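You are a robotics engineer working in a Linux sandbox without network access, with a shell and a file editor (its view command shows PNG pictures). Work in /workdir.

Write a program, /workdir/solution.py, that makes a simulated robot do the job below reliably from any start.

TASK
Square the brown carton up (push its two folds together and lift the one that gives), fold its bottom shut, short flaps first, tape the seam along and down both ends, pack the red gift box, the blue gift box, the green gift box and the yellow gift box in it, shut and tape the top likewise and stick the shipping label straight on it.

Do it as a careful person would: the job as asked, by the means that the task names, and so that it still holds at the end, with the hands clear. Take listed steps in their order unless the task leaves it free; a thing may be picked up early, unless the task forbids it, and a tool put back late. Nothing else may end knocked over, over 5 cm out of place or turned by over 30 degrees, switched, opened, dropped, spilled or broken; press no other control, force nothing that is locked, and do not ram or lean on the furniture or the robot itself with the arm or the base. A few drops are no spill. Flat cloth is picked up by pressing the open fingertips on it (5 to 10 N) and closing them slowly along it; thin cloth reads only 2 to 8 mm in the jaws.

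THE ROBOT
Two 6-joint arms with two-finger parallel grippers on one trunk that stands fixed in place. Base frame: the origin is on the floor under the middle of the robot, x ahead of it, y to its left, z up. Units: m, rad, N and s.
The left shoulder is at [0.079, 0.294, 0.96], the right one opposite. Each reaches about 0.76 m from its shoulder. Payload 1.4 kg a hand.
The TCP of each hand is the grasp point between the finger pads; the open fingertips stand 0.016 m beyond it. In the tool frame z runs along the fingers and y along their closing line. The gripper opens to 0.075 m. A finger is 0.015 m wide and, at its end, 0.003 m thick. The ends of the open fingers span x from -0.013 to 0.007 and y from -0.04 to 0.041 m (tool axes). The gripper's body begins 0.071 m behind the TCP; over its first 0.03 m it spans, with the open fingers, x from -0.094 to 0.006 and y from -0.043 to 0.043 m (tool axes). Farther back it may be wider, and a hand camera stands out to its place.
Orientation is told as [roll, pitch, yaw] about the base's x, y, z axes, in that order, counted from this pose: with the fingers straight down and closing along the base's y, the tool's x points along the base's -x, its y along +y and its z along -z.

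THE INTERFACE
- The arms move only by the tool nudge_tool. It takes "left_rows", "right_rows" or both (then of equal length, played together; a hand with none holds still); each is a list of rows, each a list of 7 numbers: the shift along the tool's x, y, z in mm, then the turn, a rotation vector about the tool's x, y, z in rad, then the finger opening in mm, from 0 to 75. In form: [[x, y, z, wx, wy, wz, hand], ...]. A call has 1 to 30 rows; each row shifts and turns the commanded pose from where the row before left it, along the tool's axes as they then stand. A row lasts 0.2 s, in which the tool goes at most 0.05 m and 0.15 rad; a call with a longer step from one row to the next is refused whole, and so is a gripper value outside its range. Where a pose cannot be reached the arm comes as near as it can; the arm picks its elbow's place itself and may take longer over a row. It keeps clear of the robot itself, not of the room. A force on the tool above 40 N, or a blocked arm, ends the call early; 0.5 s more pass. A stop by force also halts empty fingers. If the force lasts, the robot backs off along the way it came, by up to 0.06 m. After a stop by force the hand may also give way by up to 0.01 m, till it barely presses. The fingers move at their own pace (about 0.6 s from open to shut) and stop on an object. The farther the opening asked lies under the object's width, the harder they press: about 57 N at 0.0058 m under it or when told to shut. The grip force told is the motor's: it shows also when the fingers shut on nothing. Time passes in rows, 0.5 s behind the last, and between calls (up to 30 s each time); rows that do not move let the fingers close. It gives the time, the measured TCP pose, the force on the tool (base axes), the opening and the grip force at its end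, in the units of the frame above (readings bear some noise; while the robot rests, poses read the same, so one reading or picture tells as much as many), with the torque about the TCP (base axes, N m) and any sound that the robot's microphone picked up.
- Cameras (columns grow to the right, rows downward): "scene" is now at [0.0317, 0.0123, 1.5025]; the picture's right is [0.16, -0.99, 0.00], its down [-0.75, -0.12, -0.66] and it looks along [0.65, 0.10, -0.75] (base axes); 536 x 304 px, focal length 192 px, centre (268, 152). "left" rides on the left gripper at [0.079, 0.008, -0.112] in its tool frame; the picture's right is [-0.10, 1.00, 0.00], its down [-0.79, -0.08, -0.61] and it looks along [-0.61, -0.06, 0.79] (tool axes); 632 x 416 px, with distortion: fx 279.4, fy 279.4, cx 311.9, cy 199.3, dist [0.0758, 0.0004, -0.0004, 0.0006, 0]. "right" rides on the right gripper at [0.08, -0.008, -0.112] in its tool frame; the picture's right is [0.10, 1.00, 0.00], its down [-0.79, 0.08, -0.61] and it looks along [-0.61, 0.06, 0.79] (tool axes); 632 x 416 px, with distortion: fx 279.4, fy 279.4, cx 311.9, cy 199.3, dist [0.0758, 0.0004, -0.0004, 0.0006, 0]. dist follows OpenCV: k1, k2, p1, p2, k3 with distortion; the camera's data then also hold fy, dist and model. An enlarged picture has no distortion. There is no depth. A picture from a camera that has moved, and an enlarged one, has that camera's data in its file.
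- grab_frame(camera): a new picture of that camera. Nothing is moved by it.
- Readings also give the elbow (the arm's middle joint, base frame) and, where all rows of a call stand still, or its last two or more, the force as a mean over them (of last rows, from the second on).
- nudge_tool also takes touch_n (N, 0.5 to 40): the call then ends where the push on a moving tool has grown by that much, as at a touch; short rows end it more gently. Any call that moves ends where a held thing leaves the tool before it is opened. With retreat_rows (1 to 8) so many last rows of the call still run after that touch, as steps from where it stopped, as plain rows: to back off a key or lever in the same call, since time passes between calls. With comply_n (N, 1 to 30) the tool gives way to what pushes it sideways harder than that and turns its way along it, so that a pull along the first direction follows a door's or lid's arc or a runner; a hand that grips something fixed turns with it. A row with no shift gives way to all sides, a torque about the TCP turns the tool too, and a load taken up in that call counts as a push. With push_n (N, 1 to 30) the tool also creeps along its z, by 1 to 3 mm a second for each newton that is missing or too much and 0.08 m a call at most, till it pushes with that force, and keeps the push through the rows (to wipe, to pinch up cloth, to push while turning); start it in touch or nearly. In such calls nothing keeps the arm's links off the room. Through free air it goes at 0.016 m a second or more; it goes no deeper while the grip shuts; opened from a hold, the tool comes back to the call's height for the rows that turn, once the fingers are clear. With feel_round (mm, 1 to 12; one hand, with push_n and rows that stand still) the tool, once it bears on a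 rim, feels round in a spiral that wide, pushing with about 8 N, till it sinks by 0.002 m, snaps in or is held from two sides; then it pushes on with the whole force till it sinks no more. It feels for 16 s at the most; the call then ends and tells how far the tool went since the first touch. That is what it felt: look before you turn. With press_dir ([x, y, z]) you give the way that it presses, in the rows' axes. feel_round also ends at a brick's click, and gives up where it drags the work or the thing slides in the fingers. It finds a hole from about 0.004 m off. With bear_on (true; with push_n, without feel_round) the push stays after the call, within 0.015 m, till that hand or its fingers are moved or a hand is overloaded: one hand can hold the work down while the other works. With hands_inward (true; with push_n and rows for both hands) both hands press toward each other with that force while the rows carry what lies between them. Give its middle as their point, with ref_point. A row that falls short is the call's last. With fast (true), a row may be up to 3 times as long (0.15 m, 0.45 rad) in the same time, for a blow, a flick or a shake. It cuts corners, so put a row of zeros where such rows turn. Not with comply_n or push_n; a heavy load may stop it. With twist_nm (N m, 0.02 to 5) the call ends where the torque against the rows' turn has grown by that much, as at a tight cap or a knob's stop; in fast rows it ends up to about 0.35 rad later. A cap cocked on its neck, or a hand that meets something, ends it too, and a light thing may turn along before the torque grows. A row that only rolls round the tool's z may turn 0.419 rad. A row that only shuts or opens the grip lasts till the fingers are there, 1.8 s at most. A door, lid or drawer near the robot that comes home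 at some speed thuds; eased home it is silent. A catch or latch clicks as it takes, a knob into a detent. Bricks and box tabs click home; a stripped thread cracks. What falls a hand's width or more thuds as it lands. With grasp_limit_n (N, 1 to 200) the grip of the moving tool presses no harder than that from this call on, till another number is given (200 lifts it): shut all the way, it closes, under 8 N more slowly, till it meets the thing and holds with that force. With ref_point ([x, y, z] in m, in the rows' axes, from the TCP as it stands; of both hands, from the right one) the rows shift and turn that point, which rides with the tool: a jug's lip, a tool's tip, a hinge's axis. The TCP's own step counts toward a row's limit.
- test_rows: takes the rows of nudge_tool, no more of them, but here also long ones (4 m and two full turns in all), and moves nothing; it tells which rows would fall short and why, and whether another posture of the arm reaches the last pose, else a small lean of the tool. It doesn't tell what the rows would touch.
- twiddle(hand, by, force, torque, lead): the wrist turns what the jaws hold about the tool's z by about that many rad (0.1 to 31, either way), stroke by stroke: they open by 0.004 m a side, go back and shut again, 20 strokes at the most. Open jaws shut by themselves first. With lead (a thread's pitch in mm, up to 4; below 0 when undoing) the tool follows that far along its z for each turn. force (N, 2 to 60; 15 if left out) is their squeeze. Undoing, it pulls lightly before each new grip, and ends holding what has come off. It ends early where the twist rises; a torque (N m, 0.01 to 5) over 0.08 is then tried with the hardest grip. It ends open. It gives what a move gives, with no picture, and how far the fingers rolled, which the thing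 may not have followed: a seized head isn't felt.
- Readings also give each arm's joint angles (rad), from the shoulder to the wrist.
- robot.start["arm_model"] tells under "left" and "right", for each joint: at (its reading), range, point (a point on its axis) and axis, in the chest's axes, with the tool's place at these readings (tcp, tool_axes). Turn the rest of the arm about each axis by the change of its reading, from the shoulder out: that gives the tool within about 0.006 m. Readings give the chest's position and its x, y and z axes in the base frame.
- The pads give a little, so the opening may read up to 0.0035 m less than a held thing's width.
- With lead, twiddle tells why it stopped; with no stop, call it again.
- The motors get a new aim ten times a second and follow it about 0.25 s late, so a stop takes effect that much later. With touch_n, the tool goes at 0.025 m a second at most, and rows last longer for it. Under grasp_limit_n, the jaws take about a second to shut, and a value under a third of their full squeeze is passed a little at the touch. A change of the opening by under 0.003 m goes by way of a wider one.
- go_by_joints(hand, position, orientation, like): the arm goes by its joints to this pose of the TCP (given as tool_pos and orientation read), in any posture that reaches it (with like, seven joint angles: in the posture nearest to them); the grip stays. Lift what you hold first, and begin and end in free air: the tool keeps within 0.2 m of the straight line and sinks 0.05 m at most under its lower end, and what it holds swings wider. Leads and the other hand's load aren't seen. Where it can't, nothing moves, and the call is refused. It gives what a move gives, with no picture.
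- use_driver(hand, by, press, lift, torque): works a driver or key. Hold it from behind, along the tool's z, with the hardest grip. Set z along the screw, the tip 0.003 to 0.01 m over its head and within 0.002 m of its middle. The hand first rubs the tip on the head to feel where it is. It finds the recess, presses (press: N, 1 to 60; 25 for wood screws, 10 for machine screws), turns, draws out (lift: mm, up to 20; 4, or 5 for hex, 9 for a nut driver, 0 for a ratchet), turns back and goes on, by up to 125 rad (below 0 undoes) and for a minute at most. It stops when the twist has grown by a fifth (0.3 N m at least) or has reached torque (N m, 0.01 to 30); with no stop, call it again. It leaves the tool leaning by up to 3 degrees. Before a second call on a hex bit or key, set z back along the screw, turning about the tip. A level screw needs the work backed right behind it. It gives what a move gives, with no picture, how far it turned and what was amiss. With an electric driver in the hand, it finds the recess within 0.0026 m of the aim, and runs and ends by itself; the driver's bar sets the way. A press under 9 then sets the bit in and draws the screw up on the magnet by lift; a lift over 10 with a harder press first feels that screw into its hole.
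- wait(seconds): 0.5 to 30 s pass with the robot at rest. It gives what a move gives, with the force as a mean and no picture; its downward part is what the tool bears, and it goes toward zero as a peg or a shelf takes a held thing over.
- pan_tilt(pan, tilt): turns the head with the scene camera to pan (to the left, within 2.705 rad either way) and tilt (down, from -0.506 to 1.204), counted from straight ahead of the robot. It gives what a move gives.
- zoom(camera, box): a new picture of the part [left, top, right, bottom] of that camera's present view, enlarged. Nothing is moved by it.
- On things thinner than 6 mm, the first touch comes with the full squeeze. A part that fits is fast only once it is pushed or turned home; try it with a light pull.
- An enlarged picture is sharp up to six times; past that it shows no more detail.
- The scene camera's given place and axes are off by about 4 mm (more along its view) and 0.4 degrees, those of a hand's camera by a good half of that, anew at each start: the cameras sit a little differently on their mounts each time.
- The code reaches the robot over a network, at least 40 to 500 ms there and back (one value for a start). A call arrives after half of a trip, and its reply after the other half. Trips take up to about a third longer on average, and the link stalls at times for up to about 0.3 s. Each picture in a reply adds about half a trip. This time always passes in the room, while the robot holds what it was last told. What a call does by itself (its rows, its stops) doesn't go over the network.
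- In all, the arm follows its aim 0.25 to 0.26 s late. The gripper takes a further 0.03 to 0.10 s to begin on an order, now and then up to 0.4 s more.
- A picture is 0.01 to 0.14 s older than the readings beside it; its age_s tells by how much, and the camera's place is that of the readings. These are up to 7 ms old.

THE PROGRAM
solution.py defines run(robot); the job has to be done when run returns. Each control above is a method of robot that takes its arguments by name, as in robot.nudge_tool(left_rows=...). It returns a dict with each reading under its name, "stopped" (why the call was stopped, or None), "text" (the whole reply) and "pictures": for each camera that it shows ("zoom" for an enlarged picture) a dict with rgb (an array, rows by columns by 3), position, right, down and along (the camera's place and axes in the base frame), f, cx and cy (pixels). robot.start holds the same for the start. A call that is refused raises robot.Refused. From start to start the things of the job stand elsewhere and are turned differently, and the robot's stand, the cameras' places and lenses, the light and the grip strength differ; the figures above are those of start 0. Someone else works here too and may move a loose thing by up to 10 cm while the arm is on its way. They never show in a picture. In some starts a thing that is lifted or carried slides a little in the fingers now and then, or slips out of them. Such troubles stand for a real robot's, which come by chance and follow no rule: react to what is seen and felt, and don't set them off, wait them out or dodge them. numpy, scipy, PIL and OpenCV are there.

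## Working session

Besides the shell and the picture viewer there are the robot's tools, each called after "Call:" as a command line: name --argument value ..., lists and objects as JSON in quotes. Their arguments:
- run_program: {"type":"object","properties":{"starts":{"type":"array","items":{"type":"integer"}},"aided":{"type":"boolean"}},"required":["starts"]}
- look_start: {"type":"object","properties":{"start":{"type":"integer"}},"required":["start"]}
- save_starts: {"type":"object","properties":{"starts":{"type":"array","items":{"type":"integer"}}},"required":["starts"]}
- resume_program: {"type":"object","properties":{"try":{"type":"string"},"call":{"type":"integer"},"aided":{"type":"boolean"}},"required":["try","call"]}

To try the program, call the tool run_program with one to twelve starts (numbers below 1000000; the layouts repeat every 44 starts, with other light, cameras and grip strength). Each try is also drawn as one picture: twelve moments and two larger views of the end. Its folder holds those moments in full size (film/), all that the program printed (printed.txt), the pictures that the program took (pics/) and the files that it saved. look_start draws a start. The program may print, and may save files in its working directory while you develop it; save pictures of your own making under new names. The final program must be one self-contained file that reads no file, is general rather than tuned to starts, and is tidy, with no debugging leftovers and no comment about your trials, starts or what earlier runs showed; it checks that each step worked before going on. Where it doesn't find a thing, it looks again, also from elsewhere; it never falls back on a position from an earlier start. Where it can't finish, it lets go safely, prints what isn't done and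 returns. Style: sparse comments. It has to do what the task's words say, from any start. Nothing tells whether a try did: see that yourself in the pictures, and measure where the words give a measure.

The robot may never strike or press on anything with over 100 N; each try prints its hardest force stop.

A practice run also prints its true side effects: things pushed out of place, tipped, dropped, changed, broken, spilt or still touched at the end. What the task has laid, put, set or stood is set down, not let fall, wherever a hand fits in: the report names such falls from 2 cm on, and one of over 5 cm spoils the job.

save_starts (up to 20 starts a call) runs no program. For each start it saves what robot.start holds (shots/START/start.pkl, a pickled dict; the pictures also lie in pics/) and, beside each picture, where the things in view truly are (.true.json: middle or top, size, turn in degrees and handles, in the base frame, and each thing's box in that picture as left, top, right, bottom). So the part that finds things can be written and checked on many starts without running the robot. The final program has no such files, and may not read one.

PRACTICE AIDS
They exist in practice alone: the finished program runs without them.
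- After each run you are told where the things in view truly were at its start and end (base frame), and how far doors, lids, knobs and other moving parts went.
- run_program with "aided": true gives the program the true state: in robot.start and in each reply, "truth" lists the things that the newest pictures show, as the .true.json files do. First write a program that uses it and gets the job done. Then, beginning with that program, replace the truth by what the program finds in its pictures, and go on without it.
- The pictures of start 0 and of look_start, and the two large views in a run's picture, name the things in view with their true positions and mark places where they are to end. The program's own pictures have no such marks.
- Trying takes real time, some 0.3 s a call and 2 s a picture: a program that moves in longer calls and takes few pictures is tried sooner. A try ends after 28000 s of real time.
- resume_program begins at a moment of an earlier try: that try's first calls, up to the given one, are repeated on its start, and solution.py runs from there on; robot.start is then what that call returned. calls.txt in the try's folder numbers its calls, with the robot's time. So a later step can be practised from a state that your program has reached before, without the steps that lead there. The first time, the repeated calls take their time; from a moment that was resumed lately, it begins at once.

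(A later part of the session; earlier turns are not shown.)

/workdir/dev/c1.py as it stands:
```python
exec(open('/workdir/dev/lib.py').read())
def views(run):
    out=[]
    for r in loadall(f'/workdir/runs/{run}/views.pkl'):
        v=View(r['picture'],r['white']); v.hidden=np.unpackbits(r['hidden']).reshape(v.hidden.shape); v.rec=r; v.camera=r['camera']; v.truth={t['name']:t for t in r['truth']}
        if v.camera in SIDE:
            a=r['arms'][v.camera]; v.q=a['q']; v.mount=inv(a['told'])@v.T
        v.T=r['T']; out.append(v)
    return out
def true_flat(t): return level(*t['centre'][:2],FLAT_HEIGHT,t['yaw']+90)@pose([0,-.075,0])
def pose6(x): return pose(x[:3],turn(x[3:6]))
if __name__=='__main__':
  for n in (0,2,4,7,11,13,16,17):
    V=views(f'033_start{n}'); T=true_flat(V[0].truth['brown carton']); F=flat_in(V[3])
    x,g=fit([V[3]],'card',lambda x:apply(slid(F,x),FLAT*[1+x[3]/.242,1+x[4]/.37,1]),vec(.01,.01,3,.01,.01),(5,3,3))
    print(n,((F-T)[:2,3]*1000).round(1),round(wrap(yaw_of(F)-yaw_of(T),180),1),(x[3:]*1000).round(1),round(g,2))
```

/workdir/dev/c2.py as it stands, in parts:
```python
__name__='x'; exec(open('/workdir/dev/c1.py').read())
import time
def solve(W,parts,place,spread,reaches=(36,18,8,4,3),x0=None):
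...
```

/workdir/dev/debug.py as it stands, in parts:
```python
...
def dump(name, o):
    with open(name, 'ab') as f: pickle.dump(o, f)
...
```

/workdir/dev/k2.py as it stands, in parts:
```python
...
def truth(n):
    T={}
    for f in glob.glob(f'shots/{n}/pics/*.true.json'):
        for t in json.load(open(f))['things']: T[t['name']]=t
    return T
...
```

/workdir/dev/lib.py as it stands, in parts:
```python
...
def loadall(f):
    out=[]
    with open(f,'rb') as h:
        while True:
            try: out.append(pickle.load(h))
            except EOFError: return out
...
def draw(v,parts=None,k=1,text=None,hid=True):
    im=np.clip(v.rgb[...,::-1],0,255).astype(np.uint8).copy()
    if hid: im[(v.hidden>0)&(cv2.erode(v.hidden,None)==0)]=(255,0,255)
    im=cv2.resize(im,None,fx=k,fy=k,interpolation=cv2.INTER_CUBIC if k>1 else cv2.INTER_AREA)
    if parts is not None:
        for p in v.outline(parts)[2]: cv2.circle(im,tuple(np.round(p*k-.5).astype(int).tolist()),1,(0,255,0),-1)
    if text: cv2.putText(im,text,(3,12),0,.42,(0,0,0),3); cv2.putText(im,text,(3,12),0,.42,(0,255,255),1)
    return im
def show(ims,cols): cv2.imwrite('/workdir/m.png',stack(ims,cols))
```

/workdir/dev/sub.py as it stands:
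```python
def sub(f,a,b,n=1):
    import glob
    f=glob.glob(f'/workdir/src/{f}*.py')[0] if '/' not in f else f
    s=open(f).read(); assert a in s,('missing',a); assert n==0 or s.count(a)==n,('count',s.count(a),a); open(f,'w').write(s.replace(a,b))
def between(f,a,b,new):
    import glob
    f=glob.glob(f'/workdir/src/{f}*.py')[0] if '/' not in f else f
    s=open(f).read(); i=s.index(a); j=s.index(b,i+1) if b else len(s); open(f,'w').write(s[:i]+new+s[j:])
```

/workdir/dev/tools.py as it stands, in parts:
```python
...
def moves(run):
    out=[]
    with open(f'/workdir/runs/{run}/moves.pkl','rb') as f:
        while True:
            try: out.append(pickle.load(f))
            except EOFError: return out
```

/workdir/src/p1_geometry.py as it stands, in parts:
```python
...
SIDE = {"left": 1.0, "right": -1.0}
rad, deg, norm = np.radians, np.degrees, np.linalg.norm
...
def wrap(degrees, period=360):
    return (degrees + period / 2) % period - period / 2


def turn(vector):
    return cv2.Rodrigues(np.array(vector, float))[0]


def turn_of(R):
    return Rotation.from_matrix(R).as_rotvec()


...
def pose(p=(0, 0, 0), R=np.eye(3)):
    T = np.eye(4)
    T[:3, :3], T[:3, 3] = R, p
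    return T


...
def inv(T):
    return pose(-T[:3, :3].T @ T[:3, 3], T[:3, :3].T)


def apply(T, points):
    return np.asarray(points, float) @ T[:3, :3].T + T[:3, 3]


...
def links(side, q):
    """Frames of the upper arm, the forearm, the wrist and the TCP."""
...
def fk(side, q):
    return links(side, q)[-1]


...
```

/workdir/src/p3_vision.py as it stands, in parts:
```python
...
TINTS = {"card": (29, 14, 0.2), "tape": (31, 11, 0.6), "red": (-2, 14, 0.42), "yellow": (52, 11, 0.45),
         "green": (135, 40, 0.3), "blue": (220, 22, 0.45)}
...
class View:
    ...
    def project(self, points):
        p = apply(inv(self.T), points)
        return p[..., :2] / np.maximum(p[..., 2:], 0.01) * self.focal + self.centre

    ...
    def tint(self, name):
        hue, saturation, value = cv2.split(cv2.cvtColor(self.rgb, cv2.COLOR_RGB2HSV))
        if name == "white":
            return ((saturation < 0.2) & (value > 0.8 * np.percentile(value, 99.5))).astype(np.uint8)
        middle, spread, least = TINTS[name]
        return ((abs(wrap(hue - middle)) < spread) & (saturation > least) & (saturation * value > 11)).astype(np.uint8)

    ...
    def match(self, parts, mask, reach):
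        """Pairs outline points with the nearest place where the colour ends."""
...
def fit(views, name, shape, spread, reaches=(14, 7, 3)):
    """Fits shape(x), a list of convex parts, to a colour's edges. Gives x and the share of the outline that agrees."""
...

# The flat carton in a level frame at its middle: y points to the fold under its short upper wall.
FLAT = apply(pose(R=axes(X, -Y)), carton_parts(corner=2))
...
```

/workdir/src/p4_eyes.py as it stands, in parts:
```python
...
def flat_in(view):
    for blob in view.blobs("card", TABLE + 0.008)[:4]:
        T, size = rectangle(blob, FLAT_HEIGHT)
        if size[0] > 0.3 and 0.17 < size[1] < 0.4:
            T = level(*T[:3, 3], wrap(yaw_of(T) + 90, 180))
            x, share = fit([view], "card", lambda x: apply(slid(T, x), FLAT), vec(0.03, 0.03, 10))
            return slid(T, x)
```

View /workdir/m.png

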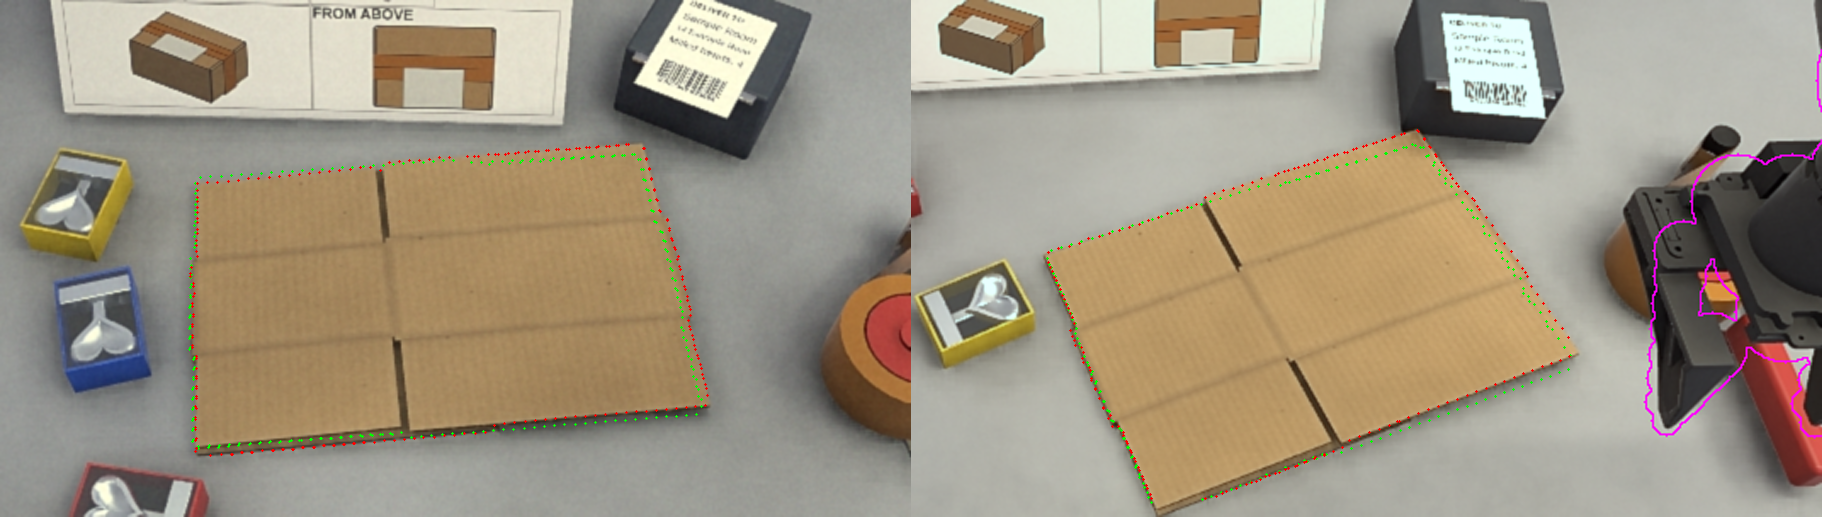

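```bash
cd /workdir && python3 - <<'E'
exec(open('dev/sub.py').read())
between('p3','# The flat carton in a level',None,'''def sheet(half, y0, z0, y1, z1):
    return np.array([[x, y, z] for x in (-half, half) for y, z in ((y0, z0), (y1, z1))]) / 1000


# The upper faces of the flat carton, from the table under its middle; its slots lie toward +y.
FLAT = np.array([sheet(121, -182, 12.3, 32, 12.3), sheet(45.5, -185, 12.3, 35, 12.3), sheet(117.5, 32, 12.3, 182, 7),
                 sheet(42, 35, 12.3, 185, 7), sheet(121, 32, 3.5, 182, 3.5)])

''')
sub('p3','''        middle, spread, least = TINTS[name]
        return ((abs(wrap(hue - middle)) < spread) & (saturation > least) & (saturation * value > 11)).astype(np.uint8)''','''        middle, spread, least = TINTS[name.removeprefix("lit ")]
        mask = (abs(wrap(hue - middle)) < spread) & (saturation > least) & (saturation * value > 11)
        if name.startswith("lit ") and mask.any():
            mask &= value > 0.62 * np.median(value[mask])
        return mask.astype(np.uint8)''')
sub('p4','FLAT_HEIGHT','TABLE'); sub('p4','fit([view], "card"','fit([view], "lit card"')
sub('dev/c1.py','FLAT_HEIGHT','TABLE'); sub('dev/c1.py',"'card'","'lit card'"); sub('dev/c2.py',"'card'","'lit card'")
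E
python3 dev/c1.py; python3 dev/c2.py 1
```

```text
0 [ 0.9 -1.2] -0.4 [2.9 1.3] 0.99
2 [-4.9  0.7] 0.2 [ 0.2 -1.1] 0.99
4 [11.2 -0.8] -0.6 [3.5 2.2] 0.92
7 [ 0.6 -1.6] -0.0 [4.3 3. ] 1.0
11 [-0.6 -3.4] -0.7 [2.9 3. ] 0.96
13 [-5.   5.1] -0.4 [-1.9 -3. ] 0.87
16 [ 2.2 -4.4] -0.8 [ 1.  -0.9] 0.87
17 [5.4 0.8] 0.3 [3.5 3.3] 0.92
0 l [ 0.1 -0.4  0.7 -1.1 -0.3 -2.1] [-0.8  1.1 -1.7] [-0.2  0.1  0.1] [1.2, 0.7, 0.6, 0.8, 0.7, 1.0, 0.8, 1.0, 1.1]
0 r [-1.7  0.3 -0.1  2.4 -2.6 -0.6] [-2.4 -0.8  8.1] [ 0.5 -0.1  0. ] [0.8, 1.3, 0.9, 0.7, 1.2, 0.5, 1.0, 1.0, 0.6]
2 l [ 0.6 -0.7  0.7  0.2  1.9  0.1] [1.  2.1 0.2] [0.4 0.2 0.1] [0.8, 0.7, 0.7, 0.4, 0.5, 0.7, 0.8, 0.8, 1.2]
2 r [ 1.2  0.7  0.2 -3.5 -0.5 -1.2] [ 2.4  3.1 -2.7] [ 0.2  0.1 -0.1] [1.3, 1.3, 0.8, 0.6, 0.8, 1.0, 0.7, 1.4, 1.3]
4 l [ 1.3  0.6 -1.2 -1.2  2.4  0.1] [ 0.7  0.9 -1.5] [-0.2 -0.1 -0.1] [1.5, 0.6, 0.6, 0.7, 0.6, 1.2, 1.2, 0.9, 1.2]
4 r [-0.5 -0.4  0.4  0.7 -1.3 -2.7] [-0.2 -1.1  9.2] [ 0.1 -0.2 -0.2] [1.4, 1.1, 0.7, 0.7, 0.8, 0.7, 0.7, 0.7, 1.0]
7 l [-0.2  0.  -0.2  0.6 -0.1  1.3] [ 0.2  3.7 -2.6] [-0.2  0.1  0.1] [1.0, 0.5, 0.5, 0.7, 0.6, 0.5, 0.5, 0.7, 1.0]
7 r [-0.1  0.1  0.1 -0.3 -0.  -0.2] [-1.  -2.1 -2.3] [-0.2 -0.1 -0.1] [1.2, 0.4, 0.9, 0.7, 0.5, 0.5, 0.5, 1.0, 0.7]
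11 l [-1.5 -1.6  1.9  1.8  0.8 -1. ] [-0.8  1.2  8. ] [0.4 0.  0.1] [1.5, 2.1, 1.5, 1.0, 1.5, 1.1, 1.0, 1.2, 1.0]
11 r [-1.4  0.3  0.7 -0.3 -2.4  0.2] [-1.  -0.6  2.8] [ 0.1 -0.3 -0.2] [1.1, 0.8, 0.7, 0.9, 1.4, 0.6, 0.6, 0.8, 0.4]
13 l [-1.  -0.1  1.1  0.3 -0.7  0.8] [ 0.2 -0.1  2.6] [-0.4  0.1  0.1] [1.4, 1.2, 1.2, 1.5, 1.1, 0.9, 0.7, 0.6, 1.1]
13 r [ 1.6 -1.3  1.8 -3.   3.5  3.3] [ 2.1 -1.4 -2.4] [-0.2 -0.3 -0.2] [0.5, 0.9, 0.6, 1.0, 1.7, 0.9, 0.9, 1.1, 1.7]
16 l [ 1.4 -0.6  1.  -2.9  1.7 -1.9] [-0.2 -1.5 -3.5] [-0.6 -0.1 -0. ] [0.8, 0.6, 1.6, 1.2, 0.9, 0.8, 1.9, 1.4, 0.9]
16 r [-1.2 -0.6  1.8 -0.5 -2.4  0.6] [-0.7 -1.9  0. ] [-0.2 -0.1 -0. ] [1.5, 0.8, 0.9, 0.7, 1.3, 0.7, 1.5, 0.9, 1.1]
17 l [-0.3  0.3  0.4  1.9  0.7 -4.6] [ 1.3 -1.1  9.9] [-0.2  0.1  0.1] [0.5, 0.9, 0.8, 1.3, 1.1, 0.7, 1.1, 0.9, 1.2]
17 r [-0.2 -0.2  0.1  1.   1.1  0.3] [ 2.4 -0.2  4.9] [ 0.1 -0.2 -0.2] [0.5, 0.4, 0.3, 0.5, 0.7, 0.8, 0.6, 0.7, 1.4]
```

```bash
cd /workdir && cat > dev/c3.py <<'E'
import sys; sys.argv=sys.argv[:1]
exec(open('/workdir/dev/c2.py').read())
ims=[]
for n,s in ((2,'right'),(11,'left'),(16,'left')):
    V=views(f'033_start{n}'); T=true_flat(V[0].truth['brown carton'])
    W=[v for v in V if v.camera==s]
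    def place(x):
        for v in W: v.T=fk(s,v.q+x[:6])@v.mount@pose6(x[6:12])
    x,m,cov=solve(W,apply(T,FLAT),place,np.r_[[.04]*6,[.001]*3,[.002]*3])
    print(n,s,deg(x[:6]).round(1))
    for k,v in enumerate(W):
        T0=v.T.copy()
        def pl(y): v.T=pose(T0[:3,3]+y[:3],turn(y[3:])@T0[:3,:3])
        y,mm,cov=solve([v],apply(T,FLAT),pl,np.r_[[.01]*3,[.03]*3],(8,4,3))
        print(deg(v.q).round(),(y[:3]*1000).round(1),deg(y[3:]).round(1),round(np.mean(np.minimum(abs(m[k]),3)),1),round(np.mean(np.minimum(abs(mm[0]),3)),1),len(mm[0]))
        if k in (0,7):
            im=draw(v,apply(T,FLAT)); w,nn,to,_=v.match(apply(T,FLAT),v.tint('lit card'),3)
            at=v.project(w@np.concatenate(apply(T,FLAT)))
            for a,b in zip(at,to): cv2.line(im,tuple(a.astype(int).tolist()),tuple((a+8*(b-a)).astype(int).tolist()),(0,0,255))
            ims.append(im[:330])
show(ims,3)
E
OMP_NUM_THREADS=1 python3 dev/c3.py
```

```text
2 right [ 1.   0.7  0.3 -3.3 -0.5 -0.1]
[37. 49. 59. 72. 89. 67.] [-4.5 -3.1 -1. ] [ 0.1 -0.7 -0.4] 1.3 0.3 122
[ 18. -17. 149.  13.  62.  64.] [-6.6  3.6  0.8] [-0.5 -1.3 -0.3] 1.6 0.4 104
[ 56.  14.  97.  58. 106.  54.] [-3.5  1.1 -0.9] [ 0.2 -0.3 -0.6] 0.8 0.4 108
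[ 11.  24. 108.  39.  51.  44.] [-3.1 -2.4 -3.4] [ 0.3 -0.8  0.3] 0.6 0.4 97
[ 31.  -6. 125.  34.  84. -55.] [-3.8 -1.1  2.1] [-0.1 -0.7 -0.4] 1.1 0.3 109
[ 69.  -4. 116.  52. 127. -57.] [-6.6  1.  -0.4] [-0.1 -0.6 -0.1] 1.1 0.6 125
[ 51.  31.  96.  40. 105. -71.] [-2.8 -1.4  0. ] [ 0.3 -0.4 -0.1] 0.5 0.3 101
[ 19.  29.  76.  69.  71. -99.] [-9.6 -1.6  1.2] [-0.1 -1.6 -0.1] 2.2 0.6 124
[  -5.  -10.  135.   32.   51. -110.] [-9.2  2.9  5.9] [-1.2 -1.9 -0.4] 1.8 0.7 119
11 left [-1.3 -0.6  0.8  2.4  0.8 -0.9]
[ 37. -11. 139.  24.  86.  71.] [ 7.2 -4.5  2.4] [ 0.8  0.9 -0.4] 1.6 0.5 129
[36. 34. 86. 61. 91. 66.] [ 7.8 -8.7  2.2] [ 0.5  0.4 -0.7] 2.6 0.4 152
[ -6.   0. 113.  71.  50.  22.] [12.4 -3.2 -0.3] [-0.   0.9 -1.2] 1.2 0.5 115
[ 41.  35.  83.  61.  90. -50.] [ 4.3 -7.   3.6] [ 1.   0.6 -0.3] 0.9 0.4 135
[ 35. -10. 137.  25.  86. -51.] [ 5.4 -2.8  0.1] [ 0.6  1.1 -0.6] 1.5 0.6 97
[ 69.   4. 132.  26. 127. -57.] [ 2.6 -4.5  4.1] [0.7 0.4 0.3] 1.2 0.7 108
[ 48.  -0.  97.  71. 105. -74.] [ 0.6 -7.7  4. ] [ 1.   0.2 -0.2] 0.8 0.5 105
[  -3.  -17.  149.   25.   51. -108.] [ 7.  -2.2 -5.4] [-0.3  1.5 -0.6] 1.0 0.5 114
[  10.   17.   81.   79.   71. -110.] [ 6.2 -5.4  0.7] [ 0.4  0.6 -0.3] 0.9 0.5 128
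16 left [ 1.6 -1.1  1.4 -2.9  1.8 -1.1]
[ 48.  -4. 117.  54. 105.  77.] [ 1.4 -5.3  6.6] [0.  0.6 0.8] 0.8 0.6 136
[26. 32. 89. 60. 90. 56.] [-1.   2.9 -1.5] [-0.6 -0.1  0.1] 0.8 0.4 142
[-13. -20. 148.  35.  48.  30.] [-4.8  4.7  0.7] [-0.1 -0.9  0.1] 1.7 0.8 92
[-13.  18. 107.  67.  51. -18.] [-0.1 10.1 -1.1] [-0.3 -0.9 -0.8] 1.6 0.9 115
[ 57.  -9. 146.  18. 123. -41.] [-2.3 -2.   4.6] [ 0.7 -0.1 -0. ] 1.0 0.8 112
[ 31.  32.  88.  60.  90. -59.] [ 2.1  0.1 -0.4] [-0.  -0.  -0.9] 1.6 1.1 153
[ 31. -52. 162.  25.  97. -84.] [-3.8  4.2  2.2] [-0.4 -0.4 -0.1] 1.9 0.8 117
[ -2. -22. 127.  56.  70. -85.] [-1.7  5.9  4.4] [ 0.4 -0.7 -1. ] 1.5 0.8 92
[ 35.  -5. 102.  68. 102. -88.] [-3.7 -2.9  3. ] [0.5 0.  0.3] 1.1 0.7 133
```

View /workdir/m.png

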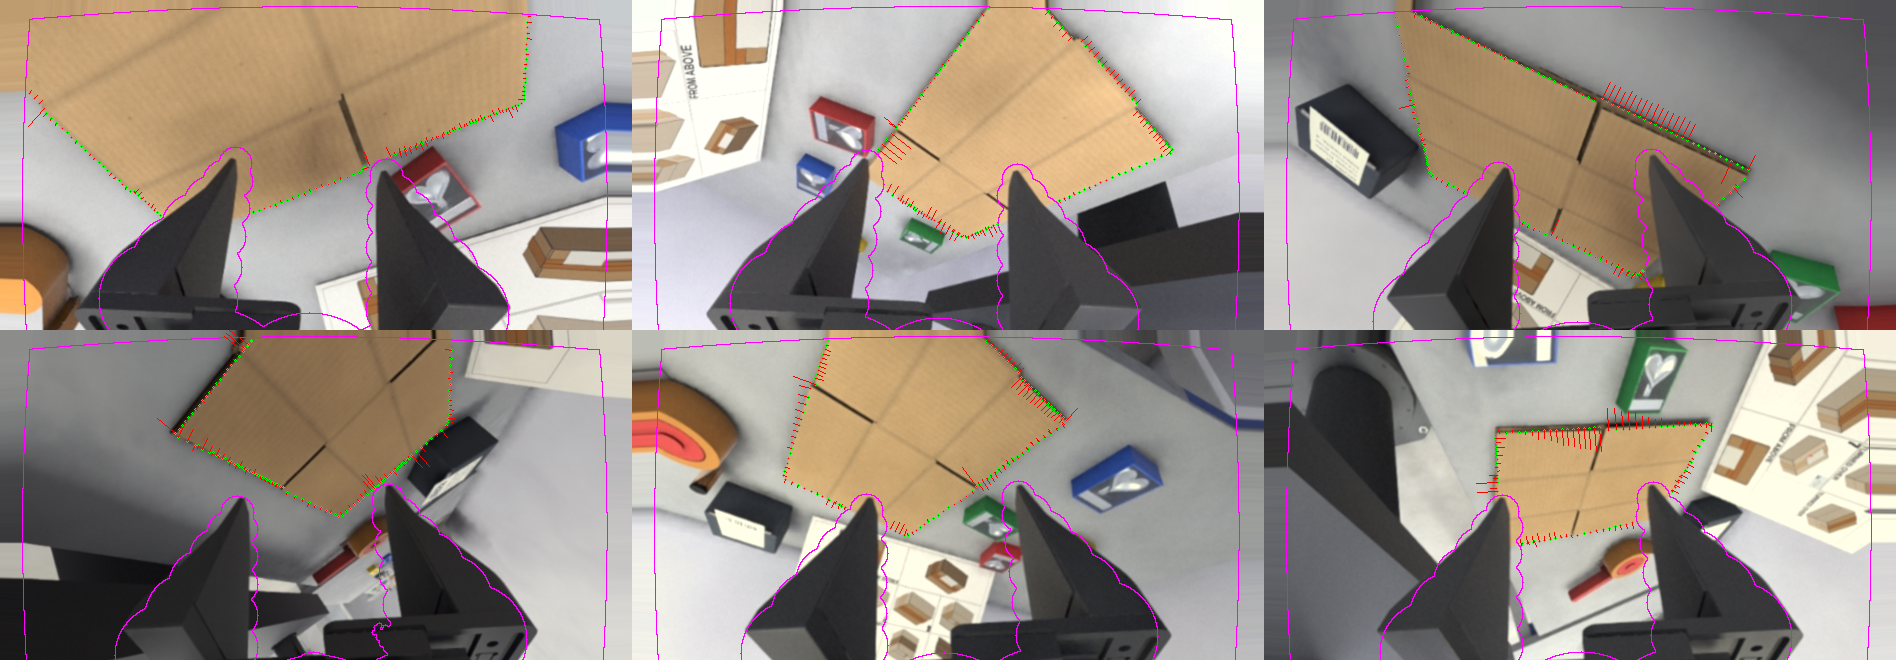

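```bash
cd /workdir && cat > dev/c4.py <<'E'
import sys; sys.argv=sys.argv[:1]
exec(open('/workdir/dev/c2.py').read())
# per-view free fits, stored with their information matrices
D=[]
for n in (0,2,4,7,11,13,16,17):
  V=views(f'033_start{n}'); T=true_flat(V[0].truth['brown carton']); M=loadall(f'/workdir/runs/033_start{n}/moves.pkl')
  for s in SIDE:
    W=[v for v in V if v.camera==s]; S=pose([.06,.3*SIDE[s],.96])
    def place(x):
        for v in W: v.T=S@pose6(x[12:18])@inv(S)@fk(s,v.q+x[:6])@v.mount@pose6(x[6:12])
    x,m,cov=solve(W,apply(T,FLAT),place,np.r_[[.04]*6,[.002]*3,[.003]*3,[.004]*3,[.015]*3])
    print(n,s[0],deg(x[:6]).round(1),(x[6:9]*1000).round(1),deg(x[9:12]).round(1),(x[12:15]*1000).round(1),deg(x[15:]).round(1),[round(float(np.mean(np.minimum(abs(a),3))),1) for a in m])
    C=np.concatenate(apply(T,FLAT)); L=[]
    for v in W:
        T0=v.T.copy()
        def pl(y): v.T=pose(T0[:3,3]+y[:3],turn(y[3:])@T0[:3,:3])
        y,mm,cov=solve([v],apply(T,FLAT),pl,np.r_[[.03]*3,[.1]*3],(5,3,3))
        k=[i for i,a in enumerate(M) if a['call']<v.rec['call']][-1]
        L.append((v.q,v.mount,v.T,np.linalg.cholesky(np.linalg.inv(cov)).T,v.q-M[k-1]['arms'][s]['q']))
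    D.append((n,s,L))
pickle.dump(D,open('/tmp/D.pkl','wb'))
E
OMP_NUM_THREADS=1 python3 dev/c4.py; cat > dev/c5.py <<'E'
exec(open('/workdir/dev/lib.py').read())
def pose6(x): return pose(x[:3],turn(x[3:6]))
D=pickle.load(open('/tmp/D.pkl','rb'))
def grav(s,q):
    def U(q):
        u,f,w,t=links(s,q); return 9.8*(1.4*apply(u,[0,0,.13])[2]+1*apply(f,[.12,0,.05])[2]+.5*apply(w,[0,0,-.05])[2]+.9*apply(t,[-.044,0,-.12])[2])
    return np.array([(U(q)-U(q+d))/1e-5 for d in np.eye(6)*1e-5])
SP=dict(off=[.04]*6,mount=[.002]*3+[.003]*3,base=[.005]*3+[.02]*3,tool=[.005]*3+[.03]*3,flex=[.003,.003,.003,.02,.02,.02],scale=[.02]*6,back=[.005]*6,gsign=[.005]*6)
G=[[grav(s,l[0]) for l in L] for n,s,L in D]
for use in ('','base','tool','flex','scale','back','gsign','base tool','base flex','base scale','base back','base gsign'):
    tot=[];XS=[]
    keys=['off','mount']+use.split()
    for (n,s,L),g in zip(D,G):
        S=pose([.06,.3*SIDE[s],.96]); sp=np.concatenate([SP[k] for k in keys])
        def res(x):
            p={k:np.zeros(6) for k in SP}; p.update(zip(keys,x.reshape(-1,6))); o=[]
            for (q,m,T,W,dq),gg in zip(L,g):
                C=S@pose6(p['base'])@inv(S)@fk(s,q+p['off']+p['flex']*gg+p['scale']*(q-[0,0,1.8,.8,1.57,0])+p['back']*np.tanh(dq/.03)+p['gsign']*np.tanh(gg/.1))@pose6(p['tool'])@m@pose6(p['mount'])
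                o.append(W@np.r_[(C-T)[:3,3],turn_of(C[:3,:3]@T[:3,:3].T)])
            return np.r_[np.concatenate(o),x/sp]
        r=least_squares(res,0*sp,x_scale=sp,max_nfev=5); tot.append(2*r.cost); XS.append(r.x[-6:])
    print(f'{use:12s}',round(np.mean(tot)),round(np.median(tot)),(np.mean(XS,0)*1000).round(1),(np.std(XS,0)*1000).round(1))
E
OMP_NUM_THREADS=1 python3 dev/c5.py
```

```text
0 l [ 0.1  0.1  1.2 -1.9 -0.2 -2. ] [-0.2  1.5 -2.2] [-0.1 -0.   0. ] [ 1.6 -1.5  7.9] [ 0.2  0.1 -0. ] [0.9, 0.6, 0.5, 0.7, 0.5, 1.0, 0.7, 1.0, 1.1]
0 r [-0.7  0.7 -0.5  3.  -2.6  0.5] [-1.1 -0.6  2. ] [ 0.2 -0.1 -0.1] [10.3 -0.4 -2.1] [-0.5 -0.3 -0.1] [1.1, 0.6, 0.8, 0.7, 1.3, 0.6, 0.5, 0.6, 0.4]
2 l [ 0.9 -0.8  2.1 -1.1  1.7  0.5] [ 2.2  0.1 -2.6] [-0.  0. -0.] [ 0.5 -1.3  1.6] [ 0.7 -1.1 -0.1] [0.6, 1.1, 0.6, 0.7, 0.5, 0.6, 0.9, 0.9, 1.1]
2 r [-0.  -0.8  0.7 -4.  -0.6 -0.9] [ 1.7 -1.4  3.9] [0.2 0.1 0.1] [-12.8   1.4   4. ] [-0.8  0.3 -0. ] [0.6, 0.4, 0.4, 0.8, 0.4, 0.7, 0.4, 0.7, 0.7]
4 l [ 0.6  0.7  0.8 -3.6  2.   1.5] [ 0.2  0.2 -1.7] [-0.1 -0.  -0. ] [-16.8   0.2   4.3] [ 0.8 -2.  -0.1] [1.2, 0.7, 0.6, 0.8, 0.7, 0.7, 0.9, 0.9, 1.1]
4 r [ 0.3  0.8  0.1  1.  -1.2 -1.9] [0.6 1.3 5.6] [ 0.  -0.3 -0.2] [ 6.  -4.4 -2.1] [ 0.  -0.7  0. ] [0.8, 0.5, 0.5, 0.5, 0.6, 0.8, 0.4, 0.8, 1.3]
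7 l [ 0.  -0.   0.5 -0.3 -0.1  0.8] [ 0.4  2.4 -0.3] [-0.2  0.1  0.1] [0.4 4.  5.7] [-0.3  0.4 -0. ] [0.9, 0.6, 0.6, 0.5, 0.6, 0.5, 0.5, 0.7, 0.8]
7 r [-0.3  1.3  0.4 -0.9 -0.1  0.1] [-1.4 -2.  -1.1] [-0. -0. -0.] [-3.4  1.4  3.4] [ 0.3 -0.9 -0. ] [0.7, 0.6, 0.5, 0.7, 0.4, 0.4, 0.4, 0.4, 0.6]
11 l [ 0.4 -0.3  1.4  2.7  0.9  0.5] [-2.6  4.2 -3.1] [ 0.1 -0.   0. ] [16.6 -0.5 -3.4] [ 0.2 -0.4 -0.1] [1.0, 0.4, 0.6, 0.6, 0.9, 1.7, 1.1, 0.6, 0.6]
11 r [-0.3  0.2  0.6 -0.1 -2.6  1.3] [-1.9 -1.2  2.6] [ 0.  -0.1 -0. ] [ 4.1 -4.3 -3.4] [-0.5 -1.  -0. ] [0.6, 0.6, 0.7, 0.8, 0.8, 0.7, 0.4, 0.5, 0.6]
13 l [-1.  -0.1  1.1  0.4 -0.9  1.5] [1.  0.8 1.7] [-0.4 -0.  -0. ] [-3.3 -3.7 -3. ] [ 0.4 -1.1  0.1] [0.7, 1.3, 1.2, 1.4, 1.0, 0.8, 0.7, 0.7, 1.1]
13 r [ 1.7  0.1  0.6 -2.9  3.7  3.3] [ 0.9 -3.8  1.8] [-0. -0. -0.] [-6.3 -4.3  4.3] [-0.1 -0.3  0.2] [0.4, 0.5, 0.8, 0.4, 0.4, 0.9, 0.7, 0.7, 1.5]
16 l [ 0.5 -0.  -0.2 -2.2  1.8 -2.3] [-0.9 -0.1 -1. ] [-0.2 -0.   0. ] [-9.2  0.2 -5.5] [-0.7 -0.3 -0.1] [1.0, 0.6, 0.9, 1.2, 1.2, 1.3, 1.2, 1.3, 0.9]
16 r [-1.1  0.6  1.7 -1.1 -2.5  1. ] [-0.4 -1.4 -0.4] [-0.  -0.1 -0.1] [-1.5  0.8  6.7] [-0.4 -0.7 -0.2] [1.3, 1.0, 0.9, 0.8, 0.5, 0.8, 0.9, 0.6, 0.9]
17 l [ 0.3  1.5  0.6  2.2  0.7 -3.8] [ 1.1  1.  -1. ] [-0.5  0.1  0. ] [ 6.7 -8.2 -4.6] [ 0.3 -2.2 -0. ] [1.1, 0.8, 0.9, 0.9, 0.7, 0.7, 1.1, 0.6, 1.1]
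17 r [-0.5  1.2  0.3  0.7  1.5  0.1] [ 1.6 -0.1  1.7] [-0.1 -0.1 -0.1] [1.8 7.6 0.8] [-0.1 -1.  -0.1] [0.4, 0.4, 0.5, 0.4, 0.6, 0.5, 0.5, 0.5, 0.6]
             454 407 [ 0.6  0.1  1.2 -0.8 -1.2 -1.2] [1.9 2.1 5.6 6.9 3.7 3. ]
base         141 139 [ -0.1  -1.5   2.2  -1.6 -11.6  -0.4] [ 9.2  4.3  5.4 10.4 13.3  2.8]
tool         435 384 [-0.8  0.5  0.8  2.3 -1.2  2.7] [ 2.8  1.8  4.7  5.5  8.4 10.6]
flex         235 217 [-0.   1.1 -0.7 15.  -2.8  0. ] [ 0.   2.   3.3 10.  24.8  0. ]
scale        213 197 [ -5.3  -2.8  -6.  -10.    1.4   0.7] [ 5.5 12.4 12.8 13.5  8.7  2.8]
back         227 205 [-2.3 -1.6 -2.2 -1.9 -0.4 -0.4] [1.8 3.1 3.1 1.7 2.6 4.5]
gsign        341 336 [-0.   0.6  0.1  1.9 -3.   0. ] [0.  1.6 0.2 4.8 4.  0. ]
base tool    134 133 [-0.3  0.1  0.1  1.  -1.8  3.3] [ 1.7  1.3  3.   3.7  4.  10.8]
base flex    117 112 [ 0.   1.   0.3  9.2 10.5  0. ] [ 0.   1.1  2.9  7.2 18.7  0. ]
base scale   110 108 [-5.8 -2.2 -4.1 -6.3 -2.8  0.7] [ 5.8  7.9  7.6  7.2 13.9  2.8]
base back    84 79 [-2.5 -1.8 -1.8 -1.3 -1.  -0.9] [1.4 1.5 1.8 1.3 2.2 2.1]
base gsign   121 112 [-0.   0.4  0.2  2.   0.3 -0. ] [0.  0.8 0.2 2.6 3.8 0. ]
```

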